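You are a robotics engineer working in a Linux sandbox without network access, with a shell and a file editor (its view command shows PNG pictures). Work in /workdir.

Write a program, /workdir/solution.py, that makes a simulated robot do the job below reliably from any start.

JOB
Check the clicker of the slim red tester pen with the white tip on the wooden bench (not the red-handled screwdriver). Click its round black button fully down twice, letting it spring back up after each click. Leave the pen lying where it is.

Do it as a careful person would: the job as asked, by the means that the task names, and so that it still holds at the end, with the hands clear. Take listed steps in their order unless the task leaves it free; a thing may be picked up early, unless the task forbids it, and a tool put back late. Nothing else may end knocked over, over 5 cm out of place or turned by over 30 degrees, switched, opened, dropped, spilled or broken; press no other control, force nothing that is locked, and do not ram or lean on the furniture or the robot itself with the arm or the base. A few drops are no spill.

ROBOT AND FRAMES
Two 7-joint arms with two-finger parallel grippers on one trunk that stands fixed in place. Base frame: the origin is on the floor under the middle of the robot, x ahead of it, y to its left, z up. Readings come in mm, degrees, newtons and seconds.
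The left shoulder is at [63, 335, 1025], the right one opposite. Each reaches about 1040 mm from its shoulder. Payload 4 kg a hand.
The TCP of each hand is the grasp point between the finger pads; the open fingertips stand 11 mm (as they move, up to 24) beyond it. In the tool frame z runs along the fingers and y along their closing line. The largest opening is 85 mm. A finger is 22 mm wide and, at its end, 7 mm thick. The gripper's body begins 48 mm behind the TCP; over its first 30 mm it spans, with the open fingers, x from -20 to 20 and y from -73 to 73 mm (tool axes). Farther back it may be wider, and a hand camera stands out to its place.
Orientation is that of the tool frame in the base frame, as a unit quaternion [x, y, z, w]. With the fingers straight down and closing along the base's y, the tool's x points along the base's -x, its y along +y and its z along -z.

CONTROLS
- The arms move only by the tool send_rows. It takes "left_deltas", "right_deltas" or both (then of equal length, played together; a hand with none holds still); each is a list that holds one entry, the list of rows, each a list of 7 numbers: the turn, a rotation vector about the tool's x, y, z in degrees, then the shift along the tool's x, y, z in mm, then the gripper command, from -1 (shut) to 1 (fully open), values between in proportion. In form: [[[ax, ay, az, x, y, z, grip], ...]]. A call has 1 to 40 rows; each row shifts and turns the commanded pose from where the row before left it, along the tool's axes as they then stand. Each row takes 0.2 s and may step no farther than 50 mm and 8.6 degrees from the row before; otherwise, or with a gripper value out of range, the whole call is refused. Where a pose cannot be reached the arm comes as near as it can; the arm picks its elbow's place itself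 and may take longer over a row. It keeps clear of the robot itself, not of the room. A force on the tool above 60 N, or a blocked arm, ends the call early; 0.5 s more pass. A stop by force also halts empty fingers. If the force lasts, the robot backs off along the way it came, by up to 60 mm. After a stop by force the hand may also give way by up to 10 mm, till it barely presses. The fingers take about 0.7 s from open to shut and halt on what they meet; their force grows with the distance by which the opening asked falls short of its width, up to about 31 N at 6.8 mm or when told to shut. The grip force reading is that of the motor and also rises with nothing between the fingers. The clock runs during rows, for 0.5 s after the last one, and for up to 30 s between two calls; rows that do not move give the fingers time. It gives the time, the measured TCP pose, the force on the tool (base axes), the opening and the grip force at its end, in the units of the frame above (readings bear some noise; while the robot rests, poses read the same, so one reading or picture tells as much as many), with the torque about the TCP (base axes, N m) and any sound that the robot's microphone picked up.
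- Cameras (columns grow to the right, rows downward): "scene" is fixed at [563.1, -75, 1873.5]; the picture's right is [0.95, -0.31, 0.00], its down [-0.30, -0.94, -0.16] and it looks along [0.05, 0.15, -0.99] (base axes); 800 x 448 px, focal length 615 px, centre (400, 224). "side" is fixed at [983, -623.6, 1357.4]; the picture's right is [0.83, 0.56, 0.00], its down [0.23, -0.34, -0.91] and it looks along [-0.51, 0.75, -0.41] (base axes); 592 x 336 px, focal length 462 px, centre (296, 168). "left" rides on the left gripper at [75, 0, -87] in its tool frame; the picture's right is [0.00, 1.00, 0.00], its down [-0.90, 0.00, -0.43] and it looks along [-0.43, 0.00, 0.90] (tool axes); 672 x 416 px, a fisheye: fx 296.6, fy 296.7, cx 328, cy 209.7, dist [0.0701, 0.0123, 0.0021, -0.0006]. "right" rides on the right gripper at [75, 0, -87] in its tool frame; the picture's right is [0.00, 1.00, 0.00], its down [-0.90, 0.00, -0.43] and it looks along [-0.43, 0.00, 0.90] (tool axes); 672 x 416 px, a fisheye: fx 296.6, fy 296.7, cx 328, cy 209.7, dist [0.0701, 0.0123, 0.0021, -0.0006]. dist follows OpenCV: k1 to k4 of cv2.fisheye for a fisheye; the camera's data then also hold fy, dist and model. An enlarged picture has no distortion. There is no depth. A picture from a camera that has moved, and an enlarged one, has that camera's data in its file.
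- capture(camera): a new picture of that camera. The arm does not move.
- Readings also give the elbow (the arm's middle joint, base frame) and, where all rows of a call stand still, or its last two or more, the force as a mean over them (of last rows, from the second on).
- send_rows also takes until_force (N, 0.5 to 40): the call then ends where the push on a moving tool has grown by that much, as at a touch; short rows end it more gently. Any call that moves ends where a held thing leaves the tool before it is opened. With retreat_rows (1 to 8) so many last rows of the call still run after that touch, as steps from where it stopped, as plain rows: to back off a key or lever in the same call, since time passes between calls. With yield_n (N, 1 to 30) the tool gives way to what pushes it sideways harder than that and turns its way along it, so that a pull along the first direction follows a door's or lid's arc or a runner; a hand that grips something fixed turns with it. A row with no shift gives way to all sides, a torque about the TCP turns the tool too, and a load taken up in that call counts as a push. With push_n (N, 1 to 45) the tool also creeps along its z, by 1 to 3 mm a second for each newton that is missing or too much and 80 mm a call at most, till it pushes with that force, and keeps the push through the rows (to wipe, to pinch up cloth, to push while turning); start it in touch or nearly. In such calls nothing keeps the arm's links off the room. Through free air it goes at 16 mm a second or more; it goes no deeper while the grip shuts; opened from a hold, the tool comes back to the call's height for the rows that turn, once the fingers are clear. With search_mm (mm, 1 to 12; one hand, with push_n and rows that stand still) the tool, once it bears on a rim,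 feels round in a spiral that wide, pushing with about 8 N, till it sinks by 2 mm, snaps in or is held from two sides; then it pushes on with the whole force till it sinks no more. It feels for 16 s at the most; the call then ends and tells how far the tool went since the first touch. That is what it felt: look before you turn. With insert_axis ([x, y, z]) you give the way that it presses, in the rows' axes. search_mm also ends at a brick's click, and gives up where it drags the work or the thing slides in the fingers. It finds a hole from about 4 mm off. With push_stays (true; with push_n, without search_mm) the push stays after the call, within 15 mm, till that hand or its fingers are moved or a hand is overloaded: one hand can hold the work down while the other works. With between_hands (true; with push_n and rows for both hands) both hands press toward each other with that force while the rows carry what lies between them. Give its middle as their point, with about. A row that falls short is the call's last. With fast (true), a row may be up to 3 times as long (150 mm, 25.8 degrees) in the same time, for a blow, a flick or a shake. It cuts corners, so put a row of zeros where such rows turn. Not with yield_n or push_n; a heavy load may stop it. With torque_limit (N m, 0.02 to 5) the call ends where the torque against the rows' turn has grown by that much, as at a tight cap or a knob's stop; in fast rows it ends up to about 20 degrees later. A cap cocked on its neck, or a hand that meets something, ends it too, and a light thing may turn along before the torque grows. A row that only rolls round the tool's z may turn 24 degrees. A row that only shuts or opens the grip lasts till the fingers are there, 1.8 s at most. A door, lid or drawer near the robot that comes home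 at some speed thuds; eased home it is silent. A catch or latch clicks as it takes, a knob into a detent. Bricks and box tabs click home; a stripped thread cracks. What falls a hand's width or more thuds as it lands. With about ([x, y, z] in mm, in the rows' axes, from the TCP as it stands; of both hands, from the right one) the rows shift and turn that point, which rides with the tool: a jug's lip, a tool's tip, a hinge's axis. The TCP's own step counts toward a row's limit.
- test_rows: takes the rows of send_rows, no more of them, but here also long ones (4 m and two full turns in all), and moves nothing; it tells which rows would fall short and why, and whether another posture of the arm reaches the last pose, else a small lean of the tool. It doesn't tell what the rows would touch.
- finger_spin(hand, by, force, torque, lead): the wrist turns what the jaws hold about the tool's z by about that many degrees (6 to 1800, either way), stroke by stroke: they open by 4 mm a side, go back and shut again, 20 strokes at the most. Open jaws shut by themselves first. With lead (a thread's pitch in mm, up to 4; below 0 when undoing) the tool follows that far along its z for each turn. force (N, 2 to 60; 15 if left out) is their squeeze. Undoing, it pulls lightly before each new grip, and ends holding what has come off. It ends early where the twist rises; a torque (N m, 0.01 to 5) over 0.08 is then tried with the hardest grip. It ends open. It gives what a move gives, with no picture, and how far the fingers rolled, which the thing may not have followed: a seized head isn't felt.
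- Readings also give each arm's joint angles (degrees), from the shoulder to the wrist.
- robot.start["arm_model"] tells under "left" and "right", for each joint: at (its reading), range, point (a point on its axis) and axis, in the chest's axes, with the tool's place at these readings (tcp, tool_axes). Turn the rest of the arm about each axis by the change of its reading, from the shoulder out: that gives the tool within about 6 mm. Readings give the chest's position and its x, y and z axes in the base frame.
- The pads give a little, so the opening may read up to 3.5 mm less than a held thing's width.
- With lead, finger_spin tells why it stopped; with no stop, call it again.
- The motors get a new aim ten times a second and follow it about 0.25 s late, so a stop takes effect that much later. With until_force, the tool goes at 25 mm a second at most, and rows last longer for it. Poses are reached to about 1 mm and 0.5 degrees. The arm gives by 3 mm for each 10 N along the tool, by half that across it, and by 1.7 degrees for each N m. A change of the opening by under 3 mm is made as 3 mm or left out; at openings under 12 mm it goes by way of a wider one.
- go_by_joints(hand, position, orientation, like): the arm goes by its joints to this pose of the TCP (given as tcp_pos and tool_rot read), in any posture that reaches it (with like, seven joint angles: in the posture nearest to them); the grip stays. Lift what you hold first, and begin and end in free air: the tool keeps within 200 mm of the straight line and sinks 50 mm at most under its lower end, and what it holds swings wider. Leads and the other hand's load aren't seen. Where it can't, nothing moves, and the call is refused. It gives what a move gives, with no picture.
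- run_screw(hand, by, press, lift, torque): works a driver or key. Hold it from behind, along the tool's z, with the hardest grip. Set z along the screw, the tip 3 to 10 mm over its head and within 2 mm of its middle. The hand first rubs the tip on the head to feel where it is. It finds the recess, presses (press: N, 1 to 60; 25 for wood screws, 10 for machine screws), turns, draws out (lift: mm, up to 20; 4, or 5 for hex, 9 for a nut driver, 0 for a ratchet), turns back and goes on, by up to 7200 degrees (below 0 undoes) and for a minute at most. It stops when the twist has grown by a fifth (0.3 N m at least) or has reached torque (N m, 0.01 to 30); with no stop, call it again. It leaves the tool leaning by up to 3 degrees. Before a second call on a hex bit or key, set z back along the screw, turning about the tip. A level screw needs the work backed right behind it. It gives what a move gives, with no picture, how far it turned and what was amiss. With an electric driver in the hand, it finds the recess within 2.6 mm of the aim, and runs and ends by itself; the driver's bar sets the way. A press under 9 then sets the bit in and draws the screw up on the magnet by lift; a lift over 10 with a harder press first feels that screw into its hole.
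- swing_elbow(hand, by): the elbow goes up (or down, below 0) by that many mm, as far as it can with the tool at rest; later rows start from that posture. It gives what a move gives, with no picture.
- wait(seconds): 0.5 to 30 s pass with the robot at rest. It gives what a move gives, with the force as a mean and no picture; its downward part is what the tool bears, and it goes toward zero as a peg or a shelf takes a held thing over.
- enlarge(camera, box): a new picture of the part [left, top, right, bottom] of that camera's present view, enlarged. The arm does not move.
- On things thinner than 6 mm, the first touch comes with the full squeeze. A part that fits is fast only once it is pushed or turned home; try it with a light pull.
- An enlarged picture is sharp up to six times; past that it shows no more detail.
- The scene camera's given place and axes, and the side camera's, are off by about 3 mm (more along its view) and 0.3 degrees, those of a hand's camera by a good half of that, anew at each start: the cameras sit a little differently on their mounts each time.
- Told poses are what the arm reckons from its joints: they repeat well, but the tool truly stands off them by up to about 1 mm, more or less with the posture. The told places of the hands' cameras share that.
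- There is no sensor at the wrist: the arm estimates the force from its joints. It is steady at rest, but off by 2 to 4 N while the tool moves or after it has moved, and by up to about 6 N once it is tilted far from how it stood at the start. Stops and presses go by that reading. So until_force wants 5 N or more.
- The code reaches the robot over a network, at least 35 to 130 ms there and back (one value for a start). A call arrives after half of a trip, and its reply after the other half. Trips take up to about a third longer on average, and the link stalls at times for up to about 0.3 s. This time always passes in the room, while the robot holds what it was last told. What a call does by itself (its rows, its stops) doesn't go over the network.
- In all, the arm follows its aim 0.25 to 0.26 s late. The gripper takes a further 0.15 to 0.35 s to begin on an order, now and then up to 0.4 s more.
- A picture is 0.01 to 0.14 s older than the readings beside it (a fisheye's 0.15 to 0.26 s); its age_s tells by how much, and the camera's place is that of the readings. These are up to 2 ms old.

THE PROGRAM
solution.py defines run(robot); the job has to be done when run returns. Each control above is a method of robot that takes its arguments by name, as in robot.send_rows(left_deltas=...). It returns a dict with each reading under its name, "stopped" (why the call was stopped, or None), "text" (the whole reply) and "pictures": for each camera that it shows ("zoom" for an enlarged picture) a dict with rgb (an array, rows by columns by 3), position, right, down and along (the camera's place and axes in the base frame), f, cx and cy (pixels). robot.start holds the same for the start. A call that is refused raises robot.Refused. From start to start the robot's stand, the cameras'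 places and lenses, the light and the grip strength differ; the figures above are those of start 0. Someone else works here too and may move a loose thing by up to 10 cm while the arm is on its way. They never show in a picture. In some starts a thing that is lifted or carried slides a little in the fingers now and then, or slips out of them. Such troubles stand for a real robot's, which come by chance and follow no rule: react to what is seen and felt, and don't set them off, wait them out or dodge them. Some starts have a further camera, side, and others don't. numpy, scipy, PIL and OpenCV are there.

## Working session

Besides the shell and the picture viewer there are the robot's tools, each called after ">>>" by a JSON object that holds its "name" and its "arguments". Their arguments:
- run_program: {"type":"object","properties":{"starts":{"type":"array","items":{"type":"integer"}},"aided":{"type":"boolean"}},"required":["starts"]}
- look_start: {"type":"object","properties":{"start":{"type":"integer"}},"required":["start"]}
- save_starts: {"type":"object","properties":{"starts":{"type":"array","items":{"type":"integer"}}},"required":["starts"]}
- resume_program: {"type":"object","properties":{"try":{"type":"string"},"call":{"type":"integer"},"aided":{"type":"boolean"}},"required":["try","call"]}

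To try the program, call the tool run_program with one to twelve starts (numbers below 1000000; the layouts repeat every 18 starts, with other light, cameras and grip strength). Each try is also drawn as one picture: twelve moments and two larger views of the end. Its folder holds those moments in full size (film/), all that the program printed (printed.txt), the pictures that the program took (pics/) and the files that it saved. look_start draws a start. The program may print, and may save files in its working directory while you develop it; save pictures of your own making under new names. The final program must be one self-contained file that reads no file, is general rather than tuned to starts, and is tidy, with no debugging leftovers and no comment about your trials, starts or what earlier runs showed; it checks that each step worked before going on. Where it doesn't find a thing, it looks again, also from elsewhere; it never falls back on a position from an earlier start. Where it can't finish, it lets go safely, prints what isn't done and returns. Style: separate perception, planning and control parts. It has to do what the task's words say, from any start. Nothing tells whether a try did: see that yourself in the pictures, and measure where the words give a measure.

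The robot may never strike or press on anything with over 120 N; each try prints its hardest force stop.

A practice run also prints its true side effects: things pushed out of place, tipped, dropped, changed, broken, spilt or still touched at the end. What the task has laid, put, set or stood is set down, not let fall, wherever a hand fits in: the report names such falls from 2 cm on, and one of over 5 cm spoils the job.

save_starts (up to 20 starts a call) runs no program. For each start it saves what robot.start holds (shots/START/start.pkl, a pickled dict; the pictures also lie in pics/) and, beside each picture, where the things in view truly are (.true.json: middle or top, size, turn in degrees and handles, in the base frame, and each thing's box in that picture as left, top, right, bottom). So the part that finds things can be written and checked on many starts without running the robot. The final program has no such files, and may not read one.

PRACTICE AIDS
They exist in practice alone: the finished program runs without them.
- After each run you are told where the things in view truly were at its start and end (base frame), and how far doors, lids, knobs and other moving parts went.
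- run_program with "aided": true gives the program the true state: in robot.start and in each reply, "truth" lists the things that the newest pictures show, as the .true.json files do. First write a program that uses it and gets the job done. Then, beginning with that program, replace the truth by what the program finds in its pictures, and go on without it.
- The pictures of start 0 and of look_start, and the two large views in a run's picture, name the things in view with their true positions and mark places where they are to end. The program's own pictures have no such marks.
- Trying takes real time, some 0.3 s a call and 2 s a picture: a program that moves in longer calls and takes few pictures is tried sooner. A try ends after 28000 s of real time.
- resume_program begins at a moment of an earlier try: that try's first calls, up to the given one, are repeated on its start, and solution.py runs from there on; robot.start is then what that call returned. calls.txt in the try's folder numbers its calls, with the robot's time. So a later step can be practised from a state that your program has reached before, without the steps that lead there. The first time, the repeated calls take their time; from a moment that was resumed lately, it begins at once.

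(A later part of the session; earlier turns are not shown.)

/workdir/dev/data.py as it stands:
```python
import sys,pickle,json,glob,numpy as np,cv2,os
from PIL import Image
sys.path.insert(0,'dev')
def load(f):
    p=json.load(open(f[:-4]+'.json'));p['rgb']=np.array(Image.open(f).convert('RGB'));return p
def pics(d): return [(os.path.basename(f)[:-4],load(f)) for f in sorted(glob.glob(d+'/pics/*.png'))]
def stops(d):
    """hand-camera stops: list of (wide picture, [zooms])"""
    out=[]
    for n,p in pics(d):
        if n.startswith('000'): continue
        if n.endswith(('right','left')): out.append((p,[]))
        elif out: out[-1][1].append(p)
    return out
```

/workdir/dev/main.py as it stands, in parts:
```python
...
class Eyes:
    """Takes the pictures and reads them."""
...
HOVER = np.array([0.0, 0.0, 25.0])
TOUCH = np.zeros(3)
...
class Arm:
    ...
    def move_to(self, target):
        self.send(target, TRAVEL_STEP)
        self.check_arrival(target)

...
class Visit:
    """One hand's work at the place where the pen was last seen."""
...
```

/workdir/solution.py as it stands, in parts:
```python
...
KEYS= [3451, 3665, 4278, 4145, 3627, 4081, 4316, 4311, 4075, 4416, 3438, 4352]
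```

>>> {"name": "run_program", "arguments": {"starts": [18,19,20,21,22,23], "aided": true}}

```text
start 18: the program ran to its end; ended at 90 s after 62 calls; force stops 0; side effects: volt stick was pushed out of place; picture: runs/011_start18/film.png
truly, at the start (base frame, mm): volt stick button middle [851.0, -30.0, 906.0], slid to -0.0 (shut 0.0, open 4.0); pipe bender lever middle [346.0, 338.0, 935.0], turned to 0.0 degrees (shut 0.0, open 100.0); green pipe rag middle [608.0, 283.0, 882.0], its own corners [[471.0, 301.0, 881.0], [592.0, 146.0, 881.0], [736.0, 278.0, 881.0], [634.0, 411.0, 881.0]], 96% lying open
truly, at the end (base frame, mm): volt stick button middle [919.0, 19.0, 906.0], slid to -0.0 (shut 0.0, open 4.0); socket tester middle [757.0, 92.0, 886.0], turned -45.0 degrees; cable detector button middle [976.0, -116.0, 917.0], slid to -0.0 (shut 0.0, open 4.0); volt stick middle [963.0, 50.0, 890.0], turned 35.0 degrees; pipe bender lever middle [346.0, 338.0, 935.0], turned to 0.0 degrees (shut 0.0, open 100.0); cable detector middle [990.0, -99.0, 895.0], turned -40.0 degrees; lever connector middle [932.0, 206.0, 889.0], turned -47.0 degrees; lever connector middle [914.0, 227.0, 889.0], turned -41.0 degrees; lever connector middle [895.0, 250.0, 889.0], turned -36.0 degrees; lever connector middle [869.0, 261.0, 889.0], turned -51.0 degrees; single steel back box middle [1054.0, 135.0, 897.0], turned -35.0 degrees; lever connector middle [964.0, 241.0, 889.0], turned -41.0 degrees; lever connector middle [940.0, 257.0, 889.0], turned -46.0 degrees; grey parts tray middle [933.0, 269.0, 900.0], turned -44.0 degrees; green pipe rag middle [608.0, 283.0, 882.0], its own corners [[471.0, 301.0, 881.0], [592.0, 146.0, 881.0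], [736.0, 278.0, 881.0], [634.0, 411.0, 881.0]], 96% lying open; lever connector middle [928.0, 283.0, 889.0], turned -46.0 degrees
truly, parts that move: volt stick button slides from 0 (shut) to 4 (open) mm: -0 at the start, -0 to 4 on the way, -0 at the end; pipe bender lever turns from 0 (shut) to 100 (open) degrees: 0 at the start, 0 to 0 on the way, 0 at the end; cable detector button slides from 0 (shut) to 4 (open) mm: -0 at the start, -0 to -0 on the way, -0 at the end
scenario 85 0 0
Looking again: the pen is not where it was seen.
  inspect lean 50 lamp False btn [920.  19. 909.] -0.0 nshift 3
 push right aim [1.2 0.6 1.8] True [z-4.6 lag1.4 F7 b2.6 click] [z-6.5 lag2.5 F9 b4.0] [z-6.6 lag5.4 F11 b4.0] [z-6.3 lag8.7 F12 b4.0] slip [ 0.8 -0.2]
  inspect lean 50 lamp True btn [920.  19. 909.] -0.0 nshift 3
  face 1.00 push right aim [ 0.3 -0.2  1.9] True [z-5.0 lag1.0 F5 b3.0 click] [z-6.2 lag2.8 F7 b4.0] [z-6.3 lag5.7 F9 b4.0] [z-6.4 lag8.6 F11 b4.0] slip [ 0.1 -0.2]
  inspect lean 50 lamp False btn [919.  19. 909.] -0.0 nshift 3
  face 1.00Done: the button went fully down and sprang back up 2 times.
clock 89.5

start 19: the program ran to its end; ended at 86 s after 59 calls; force stops 0; side effects: volt stick was pushed out of place; picture: runs/011_start19/film.png
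truly, at the start (base frame, mm): volt stick button middle [816.0, -65.0, 906.0], slid to -0.0 (shut 0.0, open 4.0); pipe bender lever middle [311.0, 302.0, 935.0], turned to 0.0 degrees (shut 0.0, open 100.0); green pipe rag middle [573.0, 248.0, 882.0], its own corners [[436.0, 265.0, 881.0], [557.0, 111.0, 881.0], [700.0, 242.0, 881.0], [599.0, 376.0, 881.0]], 96% lying open
truly, at the end (base frame, mm): volt stick button middle [834.0, 14.0, 906.0], slid to -0.0 (shut 0.0, open 4.0); socket tester middle [721.0, 57.0, 886.0], turned -45.0 degrees; volt stick middle [861.0, 60.0, 890.0], turned 60.0 degrees; cable detector button middle [940.0, -151.0, 917.0], slid to -0.0 (shut 0.0, open 4.0); cable detector middle [955.0, -134.0, 895.0], turned -40.0 degrees; pipe bender lever middle [311.0, 302.0, 935.0], turned to 0.0 degrees (shut 0.0, open 100.0); lever connector middle [897.0, 171.0, 889.0], turned -47.0 degrees; lever connector middle [879.0, 192.0, 889.0], turned -41.0 degrees; lever connector middle [833.0, 226.0, 889.0], turned -51.0 degrees; lever connector middle [860.0, 214.0, 889.0], turned -36.0 degrees; lever connector middle [905.0, 222.0, 889.0], turned -46.0 degrees; green pipe rag middle [573.0, 248.0, 882.0], its own corners [[436.0, 265.0, 881.0], [557.0, 111.0, 881.0], [700.0, 242.0, 881.0], [599.0, 376.0, 881.0]], 96% lying open; lever connector middle [928.0, 206.0, 889.0], turned -41.0 degrees; grey parts tray middle [898.0, 234.0, 900.0], turned -44.0 degrees; single steel back box middle [1018.0, 99.0, 897.0], turned -35.0 degrees; lever connector middle [864.0, 260.0, 889.0], turned -46.0 degrees
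truly, parts that move: volt stick button slides from 0 (shut) to 4 (open) mm: -0 at the start, -0 to 4 on the way, -0 at the end; pipe bender lever turns from 0 (shut) to 100 (open) degrees: 0 at the start, 0 to 0 on the way, 0 at the end; cable detector button slides from 0 (shut) to 4 (open) mm: -0 at the start, -0 to -0 on the way, -0 at the end
scenario 60 60 25
Looking again: the pen is not where it was seen.
  inspect lean 35 lamp False btn [836.  14. 909.] -0.0 nshift 3
 push right aim [ 0.1 -0.1 -2.3] True [z-2.5 lag3.5 F7 b4.0 click] [z-2.6 lag6.4 F10 b4.0] [z-2.8 lag9.2 F12 b4.0] slip [ 0.2 -0.4]
  inspect lean 35 lamp True btn [835.  14. 909.] -0.0 nshift 3
  face 1.00 push right aim [-0.5  0.2 -1.2] True [z-3.1 lag2.9 F6 b4.0 click] [z-3.2 lag5.8 F8 b4.0] [z-3.3 lag8.7 F10 b4.0] slip [ 0.6 -0.3]
  inspect lean 35 lamp False btn [834.  14. 909.] -0.0 nshift 3
  face 0.99Done: the button went fully down and sprang back up 2 times.
clock 86.3

start 20: the program ran to its end; ended at 82 s after 59 calls; force stops 0; side effects: volt stick was pushed out of place; picture: runs/011_start20/film.png
truly, at the start (base frame, mm): volt stick button middle [816.0, 5.0, 906.0], slid to -0.0 (shut 0.0, open 4.0); pipe bender lever middle [311.0, 373.0, 935.0], turned to 0.0 degrees (shut 0.0, open 100.0); green pipe rag middle [573.0, 318.0, 882.0], its own corners [[436.0, 336.0, 881.0], [557.0, 181.0, 881.0], [700.0, 313.0, 881.0], [599.0, 446.0, 881.0]], 96% lying open; socket tester middle [721.0, 127.0, 886.0], turned -45.0 degrees
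truly, at the end (base frame, mm): volt stick button middle [770.0, 72.0, 906.0], slid to -0.0 (shut 0.0, open 4.0); socket tester middle [721.0, 127.0, 886.0], turned -45.0 degrees; volt stick middle [824.0, 77.0, 890.0], turned 5.0 degrees; pipe bender lever middle [311.0, 373.0, 935.0], turned to 0.0 degrees (shut 0.0, open 100.0); green pipe rag middle [573.0, 318.0, 882.0], its own corners [[436.0, 336.0, 881.0], [557.0, 181.0, 881.0], [700.0, 313.0, 881.0], [599.0, 446.0, 881.0]], 96% lying open; cable detector button middle [940.0, -80.0, 917.0], slid to -0.0 (shut 0.0, open 4.0); cable detector middle [955.0, -64.0, 895.0], turned -40.0 degrees; lever connector middle [897.0, 241.0, 889.0], turned -47.0 degrees; lever connector middle [879.0, 262.0, 889.0], turned -41.0 degrees; lever connector middle [833.0, 297.0, 889.0], turned -51.0 degrees; lever connector middle [860.0, 285.0, 889.0], turned -36.0 degrees; lever connector middle [905.0, 292.0, 889.0], turned -46.0 degrees; grey parts tray middle [898.0, 304.0, 900.0], turned -44.0 degrees; lever connector middle [928.0, 276.0, 889.0], turned -41.0 degrees; lever connector middle [864.0, 330.0, 889.0], turned -46.0 degrees; lever connector middle [893.0, 318.0, 889.0], turned -46.0 degrees
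truly, parts that move: volt stick button slides from 0 (shut) to 4 (open) mm: -0 at the start, -0 to 4 on the way, -0 at the end; pipe bender lever turns from 0 (shut) to 100 (open) degrees: 0 at the start, 0 to 0 on the way, 0 at the end; cable detector button slides from 0 (shut) to 4 (open) mm: -0 at the start, -0 to -0 on the way, -0 at the end
scenario 0 75 -30
Looking again: the pen is not where it was seen.
  inspect lean 35 lamp False btn [771.  73. 909.] -0.0 nshift 3
 push right aim [ 1.4  1.4 -3.7] True [z-0.9 lag5.1 F8 b4.0 click] [z-1.1 lag7.9 F10 b4.0] [z-1.2 lag10.8 F12 b4.0] slip [1.2 0.2]
  inspect lean 35 lamp True btn [771.  73. 909.] -0.0 nshift 3
  face 1.00 push right aim [-0.2  0.3 -1.8] True [z-1.4 lag4.6 F5 b4.0 click] [z-1.5 lag7.5 F8 b4.0] [z-1.7 lag10.3 F10 b4.0] slip [0.9 0.2]
  inspect lean 35 lamp False btn [770.  72. 909.] -0.0 nshift 3
  face 1.00Done: the button went fully down and sprang back up 2 times.
clock 81.9

start 21: the program ran to its end; ended at 85 s after 61 calls; force stops 0; side effects: none; picture: runs/011_start21/film.png
truly, at the start (base frame, mm): volt stick button middle [851.0, -30.0, 906.0], slid to -0.0 (shut 0.0, open 4.0); pipe bender lever middle [346.0, 338.0, 935.0], turned to 0.0 degrees (shut 0.0, open 100.0); green pipe rag middle [608.0, 283.0, 882.0], its own corners [[471.0, 301.0, 881.0], [592.0, 146.0, 881.0], [736.0, 278.0, 881.0], [634.0, 411.0, 881.0]], 96% lying open; socket tester middle [757.0, 92.0, 886.0], turned -45.0 degrees
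truly, at the end (base frame, mm): volt stick button middle [885.0, -79.0, 906.0], slid to -0.0 (shut 0.0, open 4.0); pipe bender lever middle [346.0, 338.0, 935.0], turned to 0.0 degrees (shut 0.0, open 100.0); volt stick middle [916.0, -35.0, 890.0], turned 55.0 degrees; cable detector button middle [976.0, -116.0, 917.0], slid to -0.0 (shut 0.0, open 4.0); socket tester middle [757.0, 92.0, 886.0], turned -45.0 degrees; cable detector middle [990.0, -99.0, 895.0], turned -40.0 degrees; green pipe rag middle [608.0, 283.0, 882.0], its own corners [[471.0, 301.0, 881.0], [592.0, 146.0, 881.0], [736.0, 278.0, 881.0], [634.0, 411.0, 881.0]], 96% lying open; red screwdriver middle [1117.0, -212.0, 894.0], turned 50.0 degrees; lever connector middle [932.0, 206.0, 889.0], turned -47.0 degrees; lever connector middle [914.0, 227.0, 889.0], turned -41.0 degrees; single steel back box middle [1054.0, 135.0, 897.0], turned -35.0 degrees; lever connector middle [895.0, 250.0, 889.0], turned -36.0 degrees
truly, parts that move: volt stick button slides from 0 (shut) to 4 (open) mm: -0 at the start, -0 to 4 on the way, -0 at the end; pipe bender lever turns from 0 (shut) to 100 (open) degrees: 0 at the start, 0 to 0 on the way, 0 at the end; cable detector button slides from 0 (shut) to 4 (open) mm: -0 at the start, -0 to -0 on the way, -0 at the end
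scenario 0 -55 20
Looking again: the pen is not where it was seen.
  inspect lean 37 lamp False btn [887. -79. 909.] -0.0 nshift 3
 push right aim [-0.4 -0.5  1.2] True [z-5.3 lag0.7 F8 b4.0 click] [z-5.5 lag3.5 F10 b4.0] [z-5.6 lag6.4 F13 b4.0] [z-5.6 lag9.4 F15 b4.0] slip [0.9 0.1]
  inspect lean 37 lamp True btn [886. -79. 909.] -0.0 nshift 3
  face 0.99 push right aim [ 0.7 -0.1  0.9] True [z-5.2 lag0.8 F8 b4.0 click] [z-5.3 lag3.7 F11 b4.0] [z-5.4 lag6.6 F13 b4.0] [z-5.5 lag9.5 F15 b4.0] slip [0.7 0.2]
  inspect lean 37 lamp False btn [885. -79. 909.] -0.0 nshift 3
  face 0.99Done: the button went fully down and sprang back up 2 times.
clock 84.5

start 22: the program ran to its end; ended at 88 s after 63 calls; force stops 0; side effects: volt stick was pushed out of place; picture: runs/011_start22/film.png
truly, at the start (base frame, mm): volt stick button middle [816.0, -65.0, 906.0], slid to -0.0 (shut 0.0, open 4.0); pipe bender lever middle [311.0, 302.0, 935.0], turned to 0.0 degrees (shut 0.0, open 100.0); green pipe rag middle [573.0, 247.0, 882.0], its own corners [[436.0, 265.0, 881.0], [557.0, 110.0, 881.0], [700.0, 242.0, 881.0], [599.0, 376.0, 881.0]], 96% lying open; socket tester middle [721.0, 57.0, 886.0], turned -45.0 degrees
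truly, at the end (base frame, mm): volt stick button middle [756.0, -67.0, 906.0], slid to -0.0 (shut 0.0, open 4.0); volt stick middle [779.0, -18.0, 890.0], turned 65.0 degrees; socket tester middle [721.0, 57.0, 886.0], turned -45.0 degrees; pipe bender lever middle [311.0, 302.0, 935.0], turned to 0.0 degrees (shut 0.0, open 100.0); cable detector button middle [940.0, -151.0, 917.0], slid to -0.0 (shut 0.0, open 4.0); green pipe rag middle [573.0, 247.0, 882.0], its own corners [[436.0, 265.0, 881.0], [557.0, 110.0, 881.0], [700.0, 242.0, 881.0], [599.0, 376.0, 881.0]], 96% lying open; cable detector middle [955.0, -134.0, 895.0], turned -40.0 degrees; lever connector middle [897.0, 170.0, 889.0], turned -47.0 degrees; lever connector middle [879.0, 192.0, 889.0], turned -41.0 degrees
truly, parts that move: volt stick button slides from 0 (shut) to 4 (open) mm: -0 at the start, -0 to 4 on the way, -0 at the end; pipe bender lever turns from 0 (shut) to 100 (open) degrees: 0 at the start, 0 to 0 on the way, 0 at the end; cable detector button slides from 0 (shut) to 4 (open) mm: -0 at the start, -0 to -0 on the way, -0 at the end
scenario -50 40 30
Looking again: the pen is not where it was seen.
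  inspect lean 35 lamp False btn [758. -67. 909.] -0.0 nshift 3
 push right aim [-0.4  1.1  2.3] True [z-5.1 lag0.9 F5 b1.9] [z-7.1 lag1.9 F5 b3.9 click] [z-7.3 lag4.7 F8 b4.0] [z-7.5 lag7.5 F11 b4.0] [z-7.7 lag10.3 F14 b4.0] slip [0.8 0.4]
  inspect lean 35 lamp True btn [757. -66. 909.] -0.0 nshift 3
  face 0.99 push right aim [-0.7  0.3  2.7] True [z-5.4 lag0.6 F5 b2.0] [z-7.7 lag1.3 F5 b4.0 click] [z-7.8 lag4.2 F7 b4.0] [z-7.9 lag7.1 F10 b4.0] [z-8.0 lag10.0 F13 b4.0] slip [0.9 0.5]
  inspect lean 35 lamp False btn [756. -67. 909.] -0.0 nshift 3
  face 0.99Done: the button went fully down and sprang back up 2 times.
clock 88.3

start 23: the program ran to its end; ended at 103 s after 64 calls; force stops 0; side effects: volt stick was pushed out of place; picture: runs/011_start23/film.png
truly, at the start (base frame, mm): volt stick button middle [816.0, 5.0, 906.0], slid to -0.0 (shut 0.0, open 4.0); pipe bender lever middle [311.0, 373.0, 935.0], turned to 0.0 degrees (shut 0.0, open 100.0); green pipe rag middle [573.0, 318.0, 882.0], its own corners [[436.0, 336.0, 881.0], [557.0, 181.0, 881.0], [700.0, 313.0, 881.0], [599.0, 446.0, 881.0]], 96% lying open; socket tester middle [721.0, 127.0, 886.0], turned -45.0 degrees
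truly, at the end (base frame, mm): volt stick button middle [887.0, 26.0, 906.0], slid to -0.0 (shut 0.0, open 4.0); socket tester middle [721.0, 127.0, 886.0], turned -45.0 degrees; volt stick middle [939.0, 40.0, 890.0], turned 15.0 degrees; cable detector button middle [940.0, -80.0, 917.0], slid to -0.0 (shut 0.0, open 4.0); lever connector middle [897.0, 241.0, 889.0], turned -47.0 degrees; lever connector middle [879.0, 262.0, 889.0], turned -41.0 degrees; cable detector middle [955.0, -64.0, 895.0], turned -40.0 degrees; lever connector middle [860.0, 285.0, 889.0], turned -36.0 degrees; lever connector middle [833.0, 297.0, 889.0], turned -51.0 degrees; lever connector middle [905.0, 292.0, 889.0], turned -46.0 degrees; lever connector middle [928.0, 276.0, 889.0], turned -41.0 degrees; grey parts tray middle [898.0, 304.0, 900.0], turned -44.0 degrees; single steel back box middle [1018.0, 170.0, 897.0], turned -35.0 degrees; lever connector middle [864.0, 330.0, 889.0], turned -46.0 degrees; lever connector middle [893.0, 318.0, 889.0], turned -46.0 degrees; lever connector middle [957.0, 304.0, 889.0], turned -38.0 degrees
truly, parts that move: volt stick button slides from 0 (shut) to 4 (open) mm: -0 at the start, -0 to 4 on the way, -0 at the end; pipe bender lever turns from 0 (shut) to 100 (open) degrees: 0 at the start, 0 to 0 on the way, 0 at the end; cable detector button slides from 0 (shut) to 4 (open) mm: -0 at the start, -0 to -0 on the way, -0 at the end
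scenario 70 -30 -20
Looking again: the pen is not where it was seen.
  inspect lean 41 lamp False btn [888.  26. 909.] -0.0 nshift 3
 push left aim [ 0.4 -0.5 -0.4] True [z-3.9 lag2.1 F2 b3.6 click] [z-4.8 lag4.2 F4 b4.0] [z-4.9 lag7.1 F7 b4.0] [z-4.9 lag10.1 F9 b4.0] slip [1.4 0.1]
  inspect lean 41 lamp True btn [887.  26. 909.] -0.0 nshift 3
  face 0.99 push left aim [ 1.1 -1.1 -1.2] True [z-3.4 lag2.6 F3 b4.0 click] [z-3.5 lag5.5 F5 b4.0] [z-3.6 lag8.4 F7 b4.0] slip [ 1.  -0.3]
  inspect lean 41 lamp False btn [887.  26. 909.] -0.0 nshift 3
  face 0.99Done: the button went fully down and sprang back up 2 times.
clock 103.2
```

```bash
cd /workdir && cat > dev/inject_faults.py <<'EOF'

# ---- dev: injected faults
def inject(robot,T):
    mode=MODES[KEYS.index(int(round(robot.start['left_tcp_pos'][0]*10)))%len(MODES)]
    print('MODE',mode)
    g=globals()
    if 'nofixed' in mode:
        _i=Eyes.__init__
        def i(self,r): _i(self,r);self.fixed_cameras=[]
        Eyes.__init__=i
    if 'sideonly' in mode:
        _i=Eyes.__init__
        def i(self,r): _i(self,r);self.fixed_cameras=['side']
        Eyes.__init__=i
    if 'blindright' in mode or 'blindall' in mode:
        _f=Eyes.find_pen
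        Eyes.find_pen=lambda self,c,v,near=None: None if c=='right' or 'blindall' in mode else _f(self,c,v,near)
    if 'deaf' in mode:
        _p=Visit.press
        Visit.press=lambda self:(False,_p(self)[1])
    if 'miss' in mode:
        _t=Visit.tcp_at;_p2=Visit.press;cnt=[0]
        off={0:np.array([14.,0,0]),2:np.array([0,45.,0])}
        Visit.tcp_at=lambda self,s:_t(self,s+(off.get(cnt[0],0) if s is TOUCH else 0))
        def p(self):
            if cnt[0] in off: self.arm.move_to(_t(self,HOVER+off[cnt[0]]))
            r=_p2(self);cnt[0]+=1;return r
        Visit.press=p
MODES=['nofixed','nofixed blindright','miss','deaf','blindall','sideonly']
EOF
python - <<'EOF' >> dev/inject_faults.py
import pickle
print('KEYS=',[int(round(pickle.load(open(f'/workdir/shots/{n}/start.pkl','rb'))['left_tcp_pos'][0]*10)) for n in range(24,30)])
EOF
cat dev/main.py dev/trace.py dev/inject_faults.py > solution.py; python - <<'EOF'
import pickle
print([(n,'side' in pickle.load(open(f'/workdir/shots/{n}/start.pkl','rb'))['pictures']) for n in range(24,30)])
EOF
```

```text
[(24, True), (25, True), (26, True), (27, True), (28, True), (29, True)]
```

>>> {"name": "run_program", "arguments": {"starts": [24,25,26,27,28,29], "aided": true}}

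```text
start 24: the program ran to its end; ended at 59 s after 48 calls; force stops 0; side effects: none; picture: runs/012_start24/film.png
truly, at the start (base frame, mm): volt stick button middle [851.0, -30.0, 906.0], slid to -0.0 (shut 0.0, open 4.0); pipe bender lever middle [346.0, 338.0, 935.0], turned to 0.0 degrees (shut 0.0, open 100.0); green pipe rag middle [608.0, 283.0, 882.0], its own corners [[471.0, 301.0, 881.0], [592.0, 146.0, 881.0], [736.0, 277.0, 881.0], [634.0, 411.0, 881.0]], 96% lying open; socket tester middle [757.0, 92.0, 886.0], turned -45.0 degrees
truly, at the end (base frame, mm): volt stick button middle [849.0, -30.0, 906.0], slid to -0.0 (shut 0.0, open 4.0); socket tester middle [757.0, 92.0, 886.0], turned -45.0 degrees; volt stick middle [893.0, 0.0, 890.0], turned 35.0 degrees; pipe bender lever middle [346.0, 338.0, 935.0], turned to 0.0 degrees (shut 0.0, open 100.0); cable detector button middle [976.0, -116.0, 917.0], slid to -0.0 (shut 0.0, open 4.0); green pipe rag middle [608.0, 283.0, 882.0], its own corners [[471.0, 301.0, 881.0], [592.0, 146.0, 881.0], [736.0, 277.0, 881.0], [634.0, 411.0, 881.0]], 96% lying open; cable detector middle [990.0, -99.0, 895.0], turned -40.0 degrees; lever connector middle [932.0, 206.0, 889.0], turned -47.0 degrees; lever connector middle [914.0, 227.0, 889.0], turned -41.0 degrees; lever connector middle [869.0, 261.0, 889.0], turned -51.0 degrees; lever connector middle [895.0, 249.0, 889.0], turned -36.0 degrees
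truly, parts that move: volt stick button slides from 0 (shut) to 4 (open) mm: -0 at the start, -0 to 4 on the way, -0 at the end; pipe bender lever turns from 0 (shut) to 100 (open) degrees: 0 at the start, 0 to 0 on the way, 0 at the end; cable detector button slides from 0 (shut) to 4 (open) mm: -0 at the start, -0 to -0 on the way, -0 at the end
MODE nofixed
  inspect lean 35 lamp False btn [851. -30. 909.] -0.0 nshift 3
 push right aim [0.3 1.3 1.5] True [z-4.6 lag1.4 F3 b2.3] [z-6.6 lag2.4 F5 b4.0 click] [z-6.8 lag5.2 F8 b4.0] [z-6.9 lag8.1 F10 b4.0] slip [0.5 0.1]
  inspect lean 35 lamp True btn [850. -30. 909.] -0.0 nshift 3
  face 0.99 push right aim [0.1 0.7 2.2] True [z-4.7 lag1.3 F4 b1.4] [z-7.1 lag1.9 F5 b3.8 click] [z-7.5 lag4.5 F7 b4.0] [z-7.8 lag7.2 F10 b4.0] [z-7.9 lag10.1 F13 b4.0] slip [ 1.6 -0.2]
  inspect lean 35 lamp False btn [849. -30. 909.] -0.0 nshift 3
  face 1.00Done: the button went fully down and sprang back up 2 times.
clock 59.2

start 25: the program ran to its end; ended at 188 s after 79 calls; force stops 0; side effects: none; picture: runs/012_start25/film.png
truly, at the start (base frame, mm): volt stick button middle [816.0, -65.0, 906.0], slid to -0.0 (shut 0.0, open 4.0); pipe bender lever middle [311.0, 302.0, 935.0], turned to 0.0 degrees (shut 0.0, open 100.0); green pipe rag middle [573.0, 248.0, 882.0], its own corners [[436.0, 265.0, 881.0], [557.0, 111.0, 881.0], [700.0, 242.0, 881.0], [599.0, 376.0, 881.0]], 96% lying open; socket tester middle [721.0, 57.0, 886.0], turned -45.0 degrees
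truly, at the end (base frame, mm): volt stick button middle [814.0, -65.0, 906.0], slid to -0.0 (shut 0.0, open 4.0); socket tester middle [721.0, 57.0, 886.0], turned -45.0 degrees; volt stick middle [858.0, -34.0, 890.0], turned 35.0 degrees; cable detector button middle [940.0, -151.0, 917.0], slid to -0.0 (shut 0.0, open 4.0); lever connector middle [897.0, 171.0, 889.0], turned -47.0 degrees; lever connector middle [879.0, 192.0, 889.0], turned -41.0 degrees; lever connector middle [833.0, 226.0, 889.0], turned -51.0 degrees; lever connector middle [860.0, 214.0, 889.0], turned -36.0 degrees; cable detector middle [955.0, -134.0, 895.0], turned -40.0 degrees; green pipe rag middle [573.0, 248.0, 882.0], its own corners [[436.0, 265.0, 881.0], [557.0, 111.0, 881.0], [700.0, 242.0, 881.0], [599.0, 376.0, 881.0]], 96% lying open; lever connector middle [905.0, 222.0, 889.0], turned -46.0 degrees; grey parts tray middle [898.0, 234.0, 900.0], turned -44.0 degrees; lever connector middle [928.0, 206.0, 889.0], turned -41.0 degrees; lever connector middle [864.0, 260.0, 889.0], turned -46.0 degrees; lever connector middle [893.0, 247.0, 889.0], turned -46.0 degrees; single steel back box middle [1018.0, 99.0, 897.0], turned -35.0 degrees
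truly, parts that move: volt stick button slides from 0 (shut) to 4 (open) mm: -0 at the start, -0 to 4 on the way, -0 at the end; pipe bender lever turns from 0 (shut) to 100 (open) degrees: 0 at the start, 0 to 0 on the way, 0 at the end; cable detector button slides from 0 (shut) to 4 (open) mm: -0 at the start, -0 to -0 on the way, -0 at the end
MODE nofixed blindright
Looking again: the hand's camera does not show the pen.
Looking again: the hand's camera does not show the pen.
  inspect lean 36 lamp False btn [816. -65. 909.] -0.0 nshift 3
 push left aim [ 0.9 -0.1 -1.5] True [z-2.7 lag3.3 F6 b4.0 click] [z-2.8 lag6.2 F8 b4.0] [z-2.9 lag9.1 F10 b4.0] slip [0.4 0.3]
  inspect lean 36 lamp True btn [815. -65. 909.] -0.0 nshift 3
  face 0.99 push left aim [-0.9 -0.  -2.9] True [z-3.1 lag2.9 F4 b4.0 click] [z-3.2 lag5.8 F6 b4.0] [z-3.3 lag8.7 F7 b4.0] slip [-0.2  0.4]
  inspect lean 36 lamp False btn [814. -65. 909.] -0.0 nshift 3
  face 0.99Done: the button went fully down and sprang back up 2 times.
clock 187.8

start 26: the program ran to its end; ended at 139 s after 111 calls; force stops 0; side effects: none; picture: runs/012_start26/film.png
truly, at the start (base frame, mm): volt stick button middle [816.0, 5.0, 906.0], slid to -0.0 (shut 0.0, open 4.0); pipe bender lever middle [311.0, 373.0, 935.0], turned to 0.0 degrees (shut 0.0, open 100.0); green pipe rag middle [573.0, 318.0, 882.0], its own corners [[436.0, 336.0, 881.0], [557.0, 181.0, 881.0], [700.0, 313.0, 881.0], [599.0, 446.0, 881.0]], 96% lying open; socket tester middle [721.0, 127.0, 886.0], turned -45.0 degrees
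truly, at the end (base frame, mm): volt stick button middle [814.0, 7.0, 906.0], slid to -0.0 (shut 0.0, open 4.0); socket tester middle [721.0, 127.0, 886.0], turned -45.0 degrees; volt stick middle [858.0, 37.0, 890.0], turned 35.0 degrees; cable detector button middle [940.0, -80.0, 917.0], slid to -0.0 (shut 0.0, open 4.0); lever connector middle [897.0, 241.0, 889.0], turned -47.0 degrees; lever connector middle [879.0, 262.0, 889.0], turned -41.0 degrees; lever connector middle [833.0, 297.0, 889.0], turned -51.0 degrees; lever connector middle [860.0, 285.0, 889.0], turned -36.0 degrees; cable detector middle [955.0, -64.0, 895.0], turned -40.0 degrees; green pipe rag middle [573.0, 318.0, 882.0], its own corners [[436.0, 336.0, 881.0], [557.0, 181.0, 881.0], [700.0, 313.0, 881.0], [599.0, 446.0, 881.0]], 96% lying open; lever connector middle [905.0, 292.0, 889.0], turned -46.0 degrees; grey parts tray middle [898.0, 304.0, 900.0], turned -44.0 degrees; lever connector middle [928.0, 276.0, 889.0], turned -41.0 degrees; lever connector middle [864.0, 330.0, 889.0], turned -46.0 degrees; lever connector middle [893.0, 318.0, 889.0], turned -46.0 degrees; single steel back box middle [1018.0, 170.0, 897.0], turned -35.0 degrees
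truly, parts that move: volt stick button slides from 0 (shut) to 4 (open) mm: -0 at the start, -0 to 4 on the way, -0 at the end; pipe bender lever turns from 0 (shut) to 100 (open) degrees: 0 at the start, 0 to 0 on the way, 0 at the end; cable detector button slides from 0 (shut) to 4 (open) mm: -0 at the start, -0 to -0 on the way, -0 at the end
MODE miss
  inspect lean 35 lamp False btn [816.   5. 909.] -0.0 nshift 3
 push right aim [13.6 -0.4  3. ] True [z-5.9 lag0.1 F-0 b-0.0] [z-9.2 lag-0.2 F-1 b-0.0] [z-11.9 lag0.1 F0 b-0.0] [z-12.0 lag3.0 F3 b-0.0] [z-11.8 lag6.2 F4 b-0.0] [z-11.8 lag9.2 F7 b-0.0] slip [ 1.2 -0.4]
  inspect lean 35 lamp False btn [816.   5. 909.] -0.0 nshift 3
  face 1.00Looking again: a press did not click the button.
  inspect lean 35 lamp False btn [816.   5. 909.] -0.0 nshift 3
 push right aim [-0.4  0.2  1.2] True [z-4.9 lag1.1 F3 b3.2 click] [z-5.8 lag3.2 F5 b4.0] [z-6.0 lag6.0 F7 b4.0] [z-6.1 lag8.9 F10 b4.0] slip [0.3 0.3]
  inspect lean 35 lamp True btn [815.   5. 909.] -0.0 nshift 3
  face 0.99 push right aim [-0.1 45.1  2.8] False [z-5.5 lag0.5 F0 b-0.0] [z-8.7 lag0.3 F-0 b-0.0] [z-11.7 lag0.3 F0 b-0.0] [z-14.7 lag0.3 F-1 b-0.0] [z-17.7 lag0.3 F-0 b-0.0] slip [0.5 0.3]
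  inspect lean 35 lamp True btn [815.   5. 909.] -0.0 nshift 3
  face 0.99Looking again: a press did not click the button.
  inspect lean 35 lamp True btn [815.   5. 909.] -0.0 nshift 3
 push left aim [-1.2 -0.   1.9] True [z-4.1 lag1.9 F3 b2.4 click] [z-5.9 lag3.1 F6 b4.0] [z-6.0 lag6.0 F8 b4.0] [z-6.1 lag8.9 F10 b4.0] slip [ 0.6 -0.6]
  inspect lean 35 lamp False btn [814.   7. 909.] -0.0 nshift 3
  face 0.99Done: the button went fully down and sprang back up 2 times.
clock 139.4

start 27: the program ran to its end; ended at 52 s after 43 calls; force stops 0; side effects: none; picture: runs/012_start27/film.png
truly, at the start (base frame, mm): volt stick button middle [851.0, -30.0, 906.0], slid to -0.0 (shut 0.0, open 4.0); pipe bender lever middle [346.0, 338.0, 935.0], turned to 0.0 degrees (shut 0.0, open 100.0); green pipe rag middle [608.0, 283.0, 882.0], its own corners [[471.0, 301.0, 881.0], [592.0, 146.0, 881.0], [736.0, 278.0, 881.0], [634.0, 411.0, 881.0]], 96% lying open; socket tester middle [757.0, 92.0, 886.0], turned -45.0 degrees
truly, at the end (base frame, mm): volt stick button middle [849.0, -30.0, 906.0], slid to -0.0 (shut 0.0, open 4.0); socket tester middle [757.0, 92.0, 886.0], turned -45.0 degrees; volt stick middle [893.0, 1.0, 890.0], turned 35.0 degrees; pipe bender lever middle [346.0, 338.0, 935.0], turned to 0.0 degrees (shut 0.0, open 100.0); cable detector button middle [976.0, -116.0, 917.0], slid to -0.0 (shut 0.0, open 4.0); green pipe rag middle [608.0, 283.0, 882.0], its own corners [[471.0, 301.0, 881.0], [592.0, 146.0, 881.0], [736.0, 278.0, 881.0], [634.0, 411.0, 881.0]], 96% lying open; cable detector middle [990.0, -99.0, 895.0], turned -40.0 degrees; lever connector middle [932.0, 206.0, 889.0], turned -47.0 degrees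; lever connector middle [914.0, 227.0, 889.0], turned -41.0 degrees; lever connector middle [869.0, 261.0, 889.0], turned -51.0 degrees; lever connector middle [895.0, 250.0, 889.0], turned -36.0 degrees
truly, parts that move: volt stick button slides from 0 (shut) to 4 (open) mm: -0 at the start, -0 to 4 on the way, -0 at the end; pipe bender lever turns from 0 (shut) to 100 (open) degrees: 0 at the start, 0 to 0 on the way, 0 at the end; cable detector button slides from 0 (shut) to 4 (open) mm: -0 at the start, -0 to -0 on the way, -0 at the end
MODE deaf
  inspect lean 35 lamp False btn [851. -30. 909.] -0.0 nshift 3
 push right aim [ 1.4 -0.3 -2.9] True [z-0.7 lag5.3 F3 b4.0 click] [z-0.8 lag8.2 F5 b4.0] slip [0.6 0.4]
  inspect lean 35 lamp True btn [850. -30. 909.] -0.0 nshift 3
  face 1.00 push right aim [-0.1  0.3  0.5] True [z-3.6 lag2.4 F0 b3.5 click] [z-4.2 lag4.8 F3 b4.0] [z-4.4 lag7.6 F6 b4.0] [z-4.5 lag10.5 F8 b4.0] slip [ 0.6 -0.2]
  inspect lean 35 lamp False btn [849. -30. 909.] -0.0 nshift 3
  face 1.00Done: the button went fully down and sprang back up 2 times.
clock 52.0

start 28: the program ran to its end; ended at 42 s after 16 calls; force stops 0; side effects: none; picture: runs/012_start28/film.png
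truly, at the start (base frame, mm): volt stick button middle [816.0, -65.0, 906.0], slid to -0.0 (shut 0.0, open 4.0); pipe bender lever middle [311.0, 302.0, 935.0], turned to 0.0 degrees (shut 0.0, open 100.0); green pipe rag middle [573.0, 247.0, 882.0], its own corners [[436.0, 265.0, 881.0], [557.0, 110.0, 881.0], [700.0, 242.0, 881.0], [599.0, 376.0, 881.0]], 96% lying open
truly, at the end (base frame, mm): volt stick button middle [816.0, -65.0, 906.0], slid to -0.0 (shut 0.0, open 4.0); pipe bender lever middle [311.0, 302.0, 935.0], turned to 0.0 degrees (shut 0.0, open 100.0); green pipe rag middle [573.0, 247.0, 882.0], its own corners [[436.0, 265.0, 881.0], [557.0, 110.0, 881.0], [700.0, 242.0, 881.0], [599.0, 376.0, 881.0]], 96% lying open
truly, parts that move: volt stick button slides from 0 (shut) to 4 (open) mm: -0 at the start, -0 to -0 on the way, -0 at the end; pipe bender lever turns from 0 (shut) to 100 (open) degrees: 0 at the start, 0 to 0 on the way, 0 at the end; copper pipe turns from 0 (shut) to 24 (open) degrees: 0 at the start, 0 to 0 on the way, 0 at the end; copper pipe turns from 0 (shut) to 24 (open) degrees: -0 at the start, -0 to -0 on the way, -0 at the end; copper pipe turns from 0 (shut) to 24 (open) degrees: 0 at the start, 0 to 0 on the way, 0 at the end; copper pipe turns from 0 (shut) to 24 (open) degrees: 0 at the start, 0 to 0 on the way, 0 at the end; copper pipe turns from 0 (shut) to 24 (open) degrees: -0 at the start, -0 to -0 on the way, -0 at the end; copper pipe turns from 0 (shut) to 24 (open) degrees: 0 at the start, 0 to 0 on the way, 0 at the end
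MODE blindall
Not done: the pen was not found. 0 of 2 clicks are confirmed.
clock 42.1

start 29: the program ran to its end; ended at 57 s after 51 calls; force stops 0; side effects: none; picture: runs/012_start29/film.png
truly, at the start (base frame, mm): volt stick button middle [816.0, 5.0, 906.0], slid to -0.0 (shut 0.0, open 4.0); pipe bender lever middle [311.0, 373.0, 935.0], turned to 0.0 degrees (shut 0.0, open 100.0); green pipe rag middle [573.0, 318.0, 882.0], its own corners [[436.0, 336.0, 881.0], [557.0, 181.0, 881.0], [700.0, 313.0, 881.0], [599.0, 446.0, 881.0]], 96% lying open; socket tester middle [721.0, 127.0, 886.0], turned -45.0 degrees
truly, at the end (base frame, mm): volt stick button middle [814.0, 5.0, 906.0], slid to -0.0 (shut 0.0, open 4.0); socket tester middle [721.0, 127.0, 886.0], turned -45.0 degrees; volt stick middle [858.0, 36.0, 890.0], turned 35.0 degrees; pipe bender lever middle [311.0, 373.0, 935.0], turned to 0.0 degrees (shut 0.0, open 100.0); green pipe rag middle [573.0, 318.0, 882.0], its own corners [[436.0, 336.0, 881.0], [557.0, 181.0, 881.0], [700.0, 313.0, 881.0], [599.0, 446.0, 881.0]], 96% lying open; cable detector button middle [940.0, -80.0, 917.0], slid to -0.0 (shut 0.0, open 4.0); cable detector middle [955.0, -64.0, 895.0], turned -40.0 degrees; lever connector middle [897.0, 241.0, 889.0], turned -47.0 degrees; lever connector middle [879.0, 262.0, 889.0], turned -41.0 degrees; lever connector middle [833.0, 297.0, 889.0], turned -51.0 degrees; lever connector middle [860.0, 285.0, 889.0], turned -36.0 degrees
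truly, parts that move: volt stick button slides from 0 (shut) to 4 (open) mm: -0 at the start, -0 to 4 on the way, -0 at the end; pipe bender lever turns from 0 (shut) to 100 (open) degrees: 0 at the start, 0 to 0 on the way, 0 at the end; cable detector button slides from 0 (shut) to 4 (open) mm: -0 at the start, -0 to -0 on the way, -0 at the end
MODE sideonly
  inspect lean 35 lamp False btn [816.   5. 909.] -0.0 nshift 3
 push right aim [ 0.1  0.1 -1. ] True [z-3.9 lag2.1 F4 b3.6 click] [z-4.4 lag4.6 F6 b4.0] [z-4.6 lag7.4 F9 b4.0] [z-4.8 lag10.2 F12 b4.0] slip [ 1.2 -0. ]
  inspect lean 35 lamp True btn [815.   5. 909.] -0.0 nshift 3
  face 0.99 push right aim [-0.1 -0.5  0. ] True [z-3.8 lag2.2 F2 b3.4 click] [z-4.7 lag4.3 F5 b4.0] [z-4.8 lag7.2 F8 b4.0] [z-5.0 lag10.0 F10 b4.0] slip [1.5 0.3]
  inspect lean 35 lamp False btn [814.   5. 909.] -0.0 nshift 3
  face 0.99Done: the button went fully down and sprang back up 2 times.
clock 57.2
```

```bash
cd /workdir && python - <<'EOF'
import sys;sys.path.insert(0,'dev')
from data import *
def hover(d,k):
    w=[p for n,p in pics(d) if n.endswith(('right','left')) and not n.startswith('000')]
    return w[k]['rgb']
a=np.hstack([hover('runs/010_start1',3),hover('runs/010_start1',5)])
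b=np.hstack([hover('runs/012_start25',-3),hover('runs/011_start18',-3)])
Image.fromarray(np.vstack([a,b])).save('dev/z.png')
EOF
```

```text
(no output)
```

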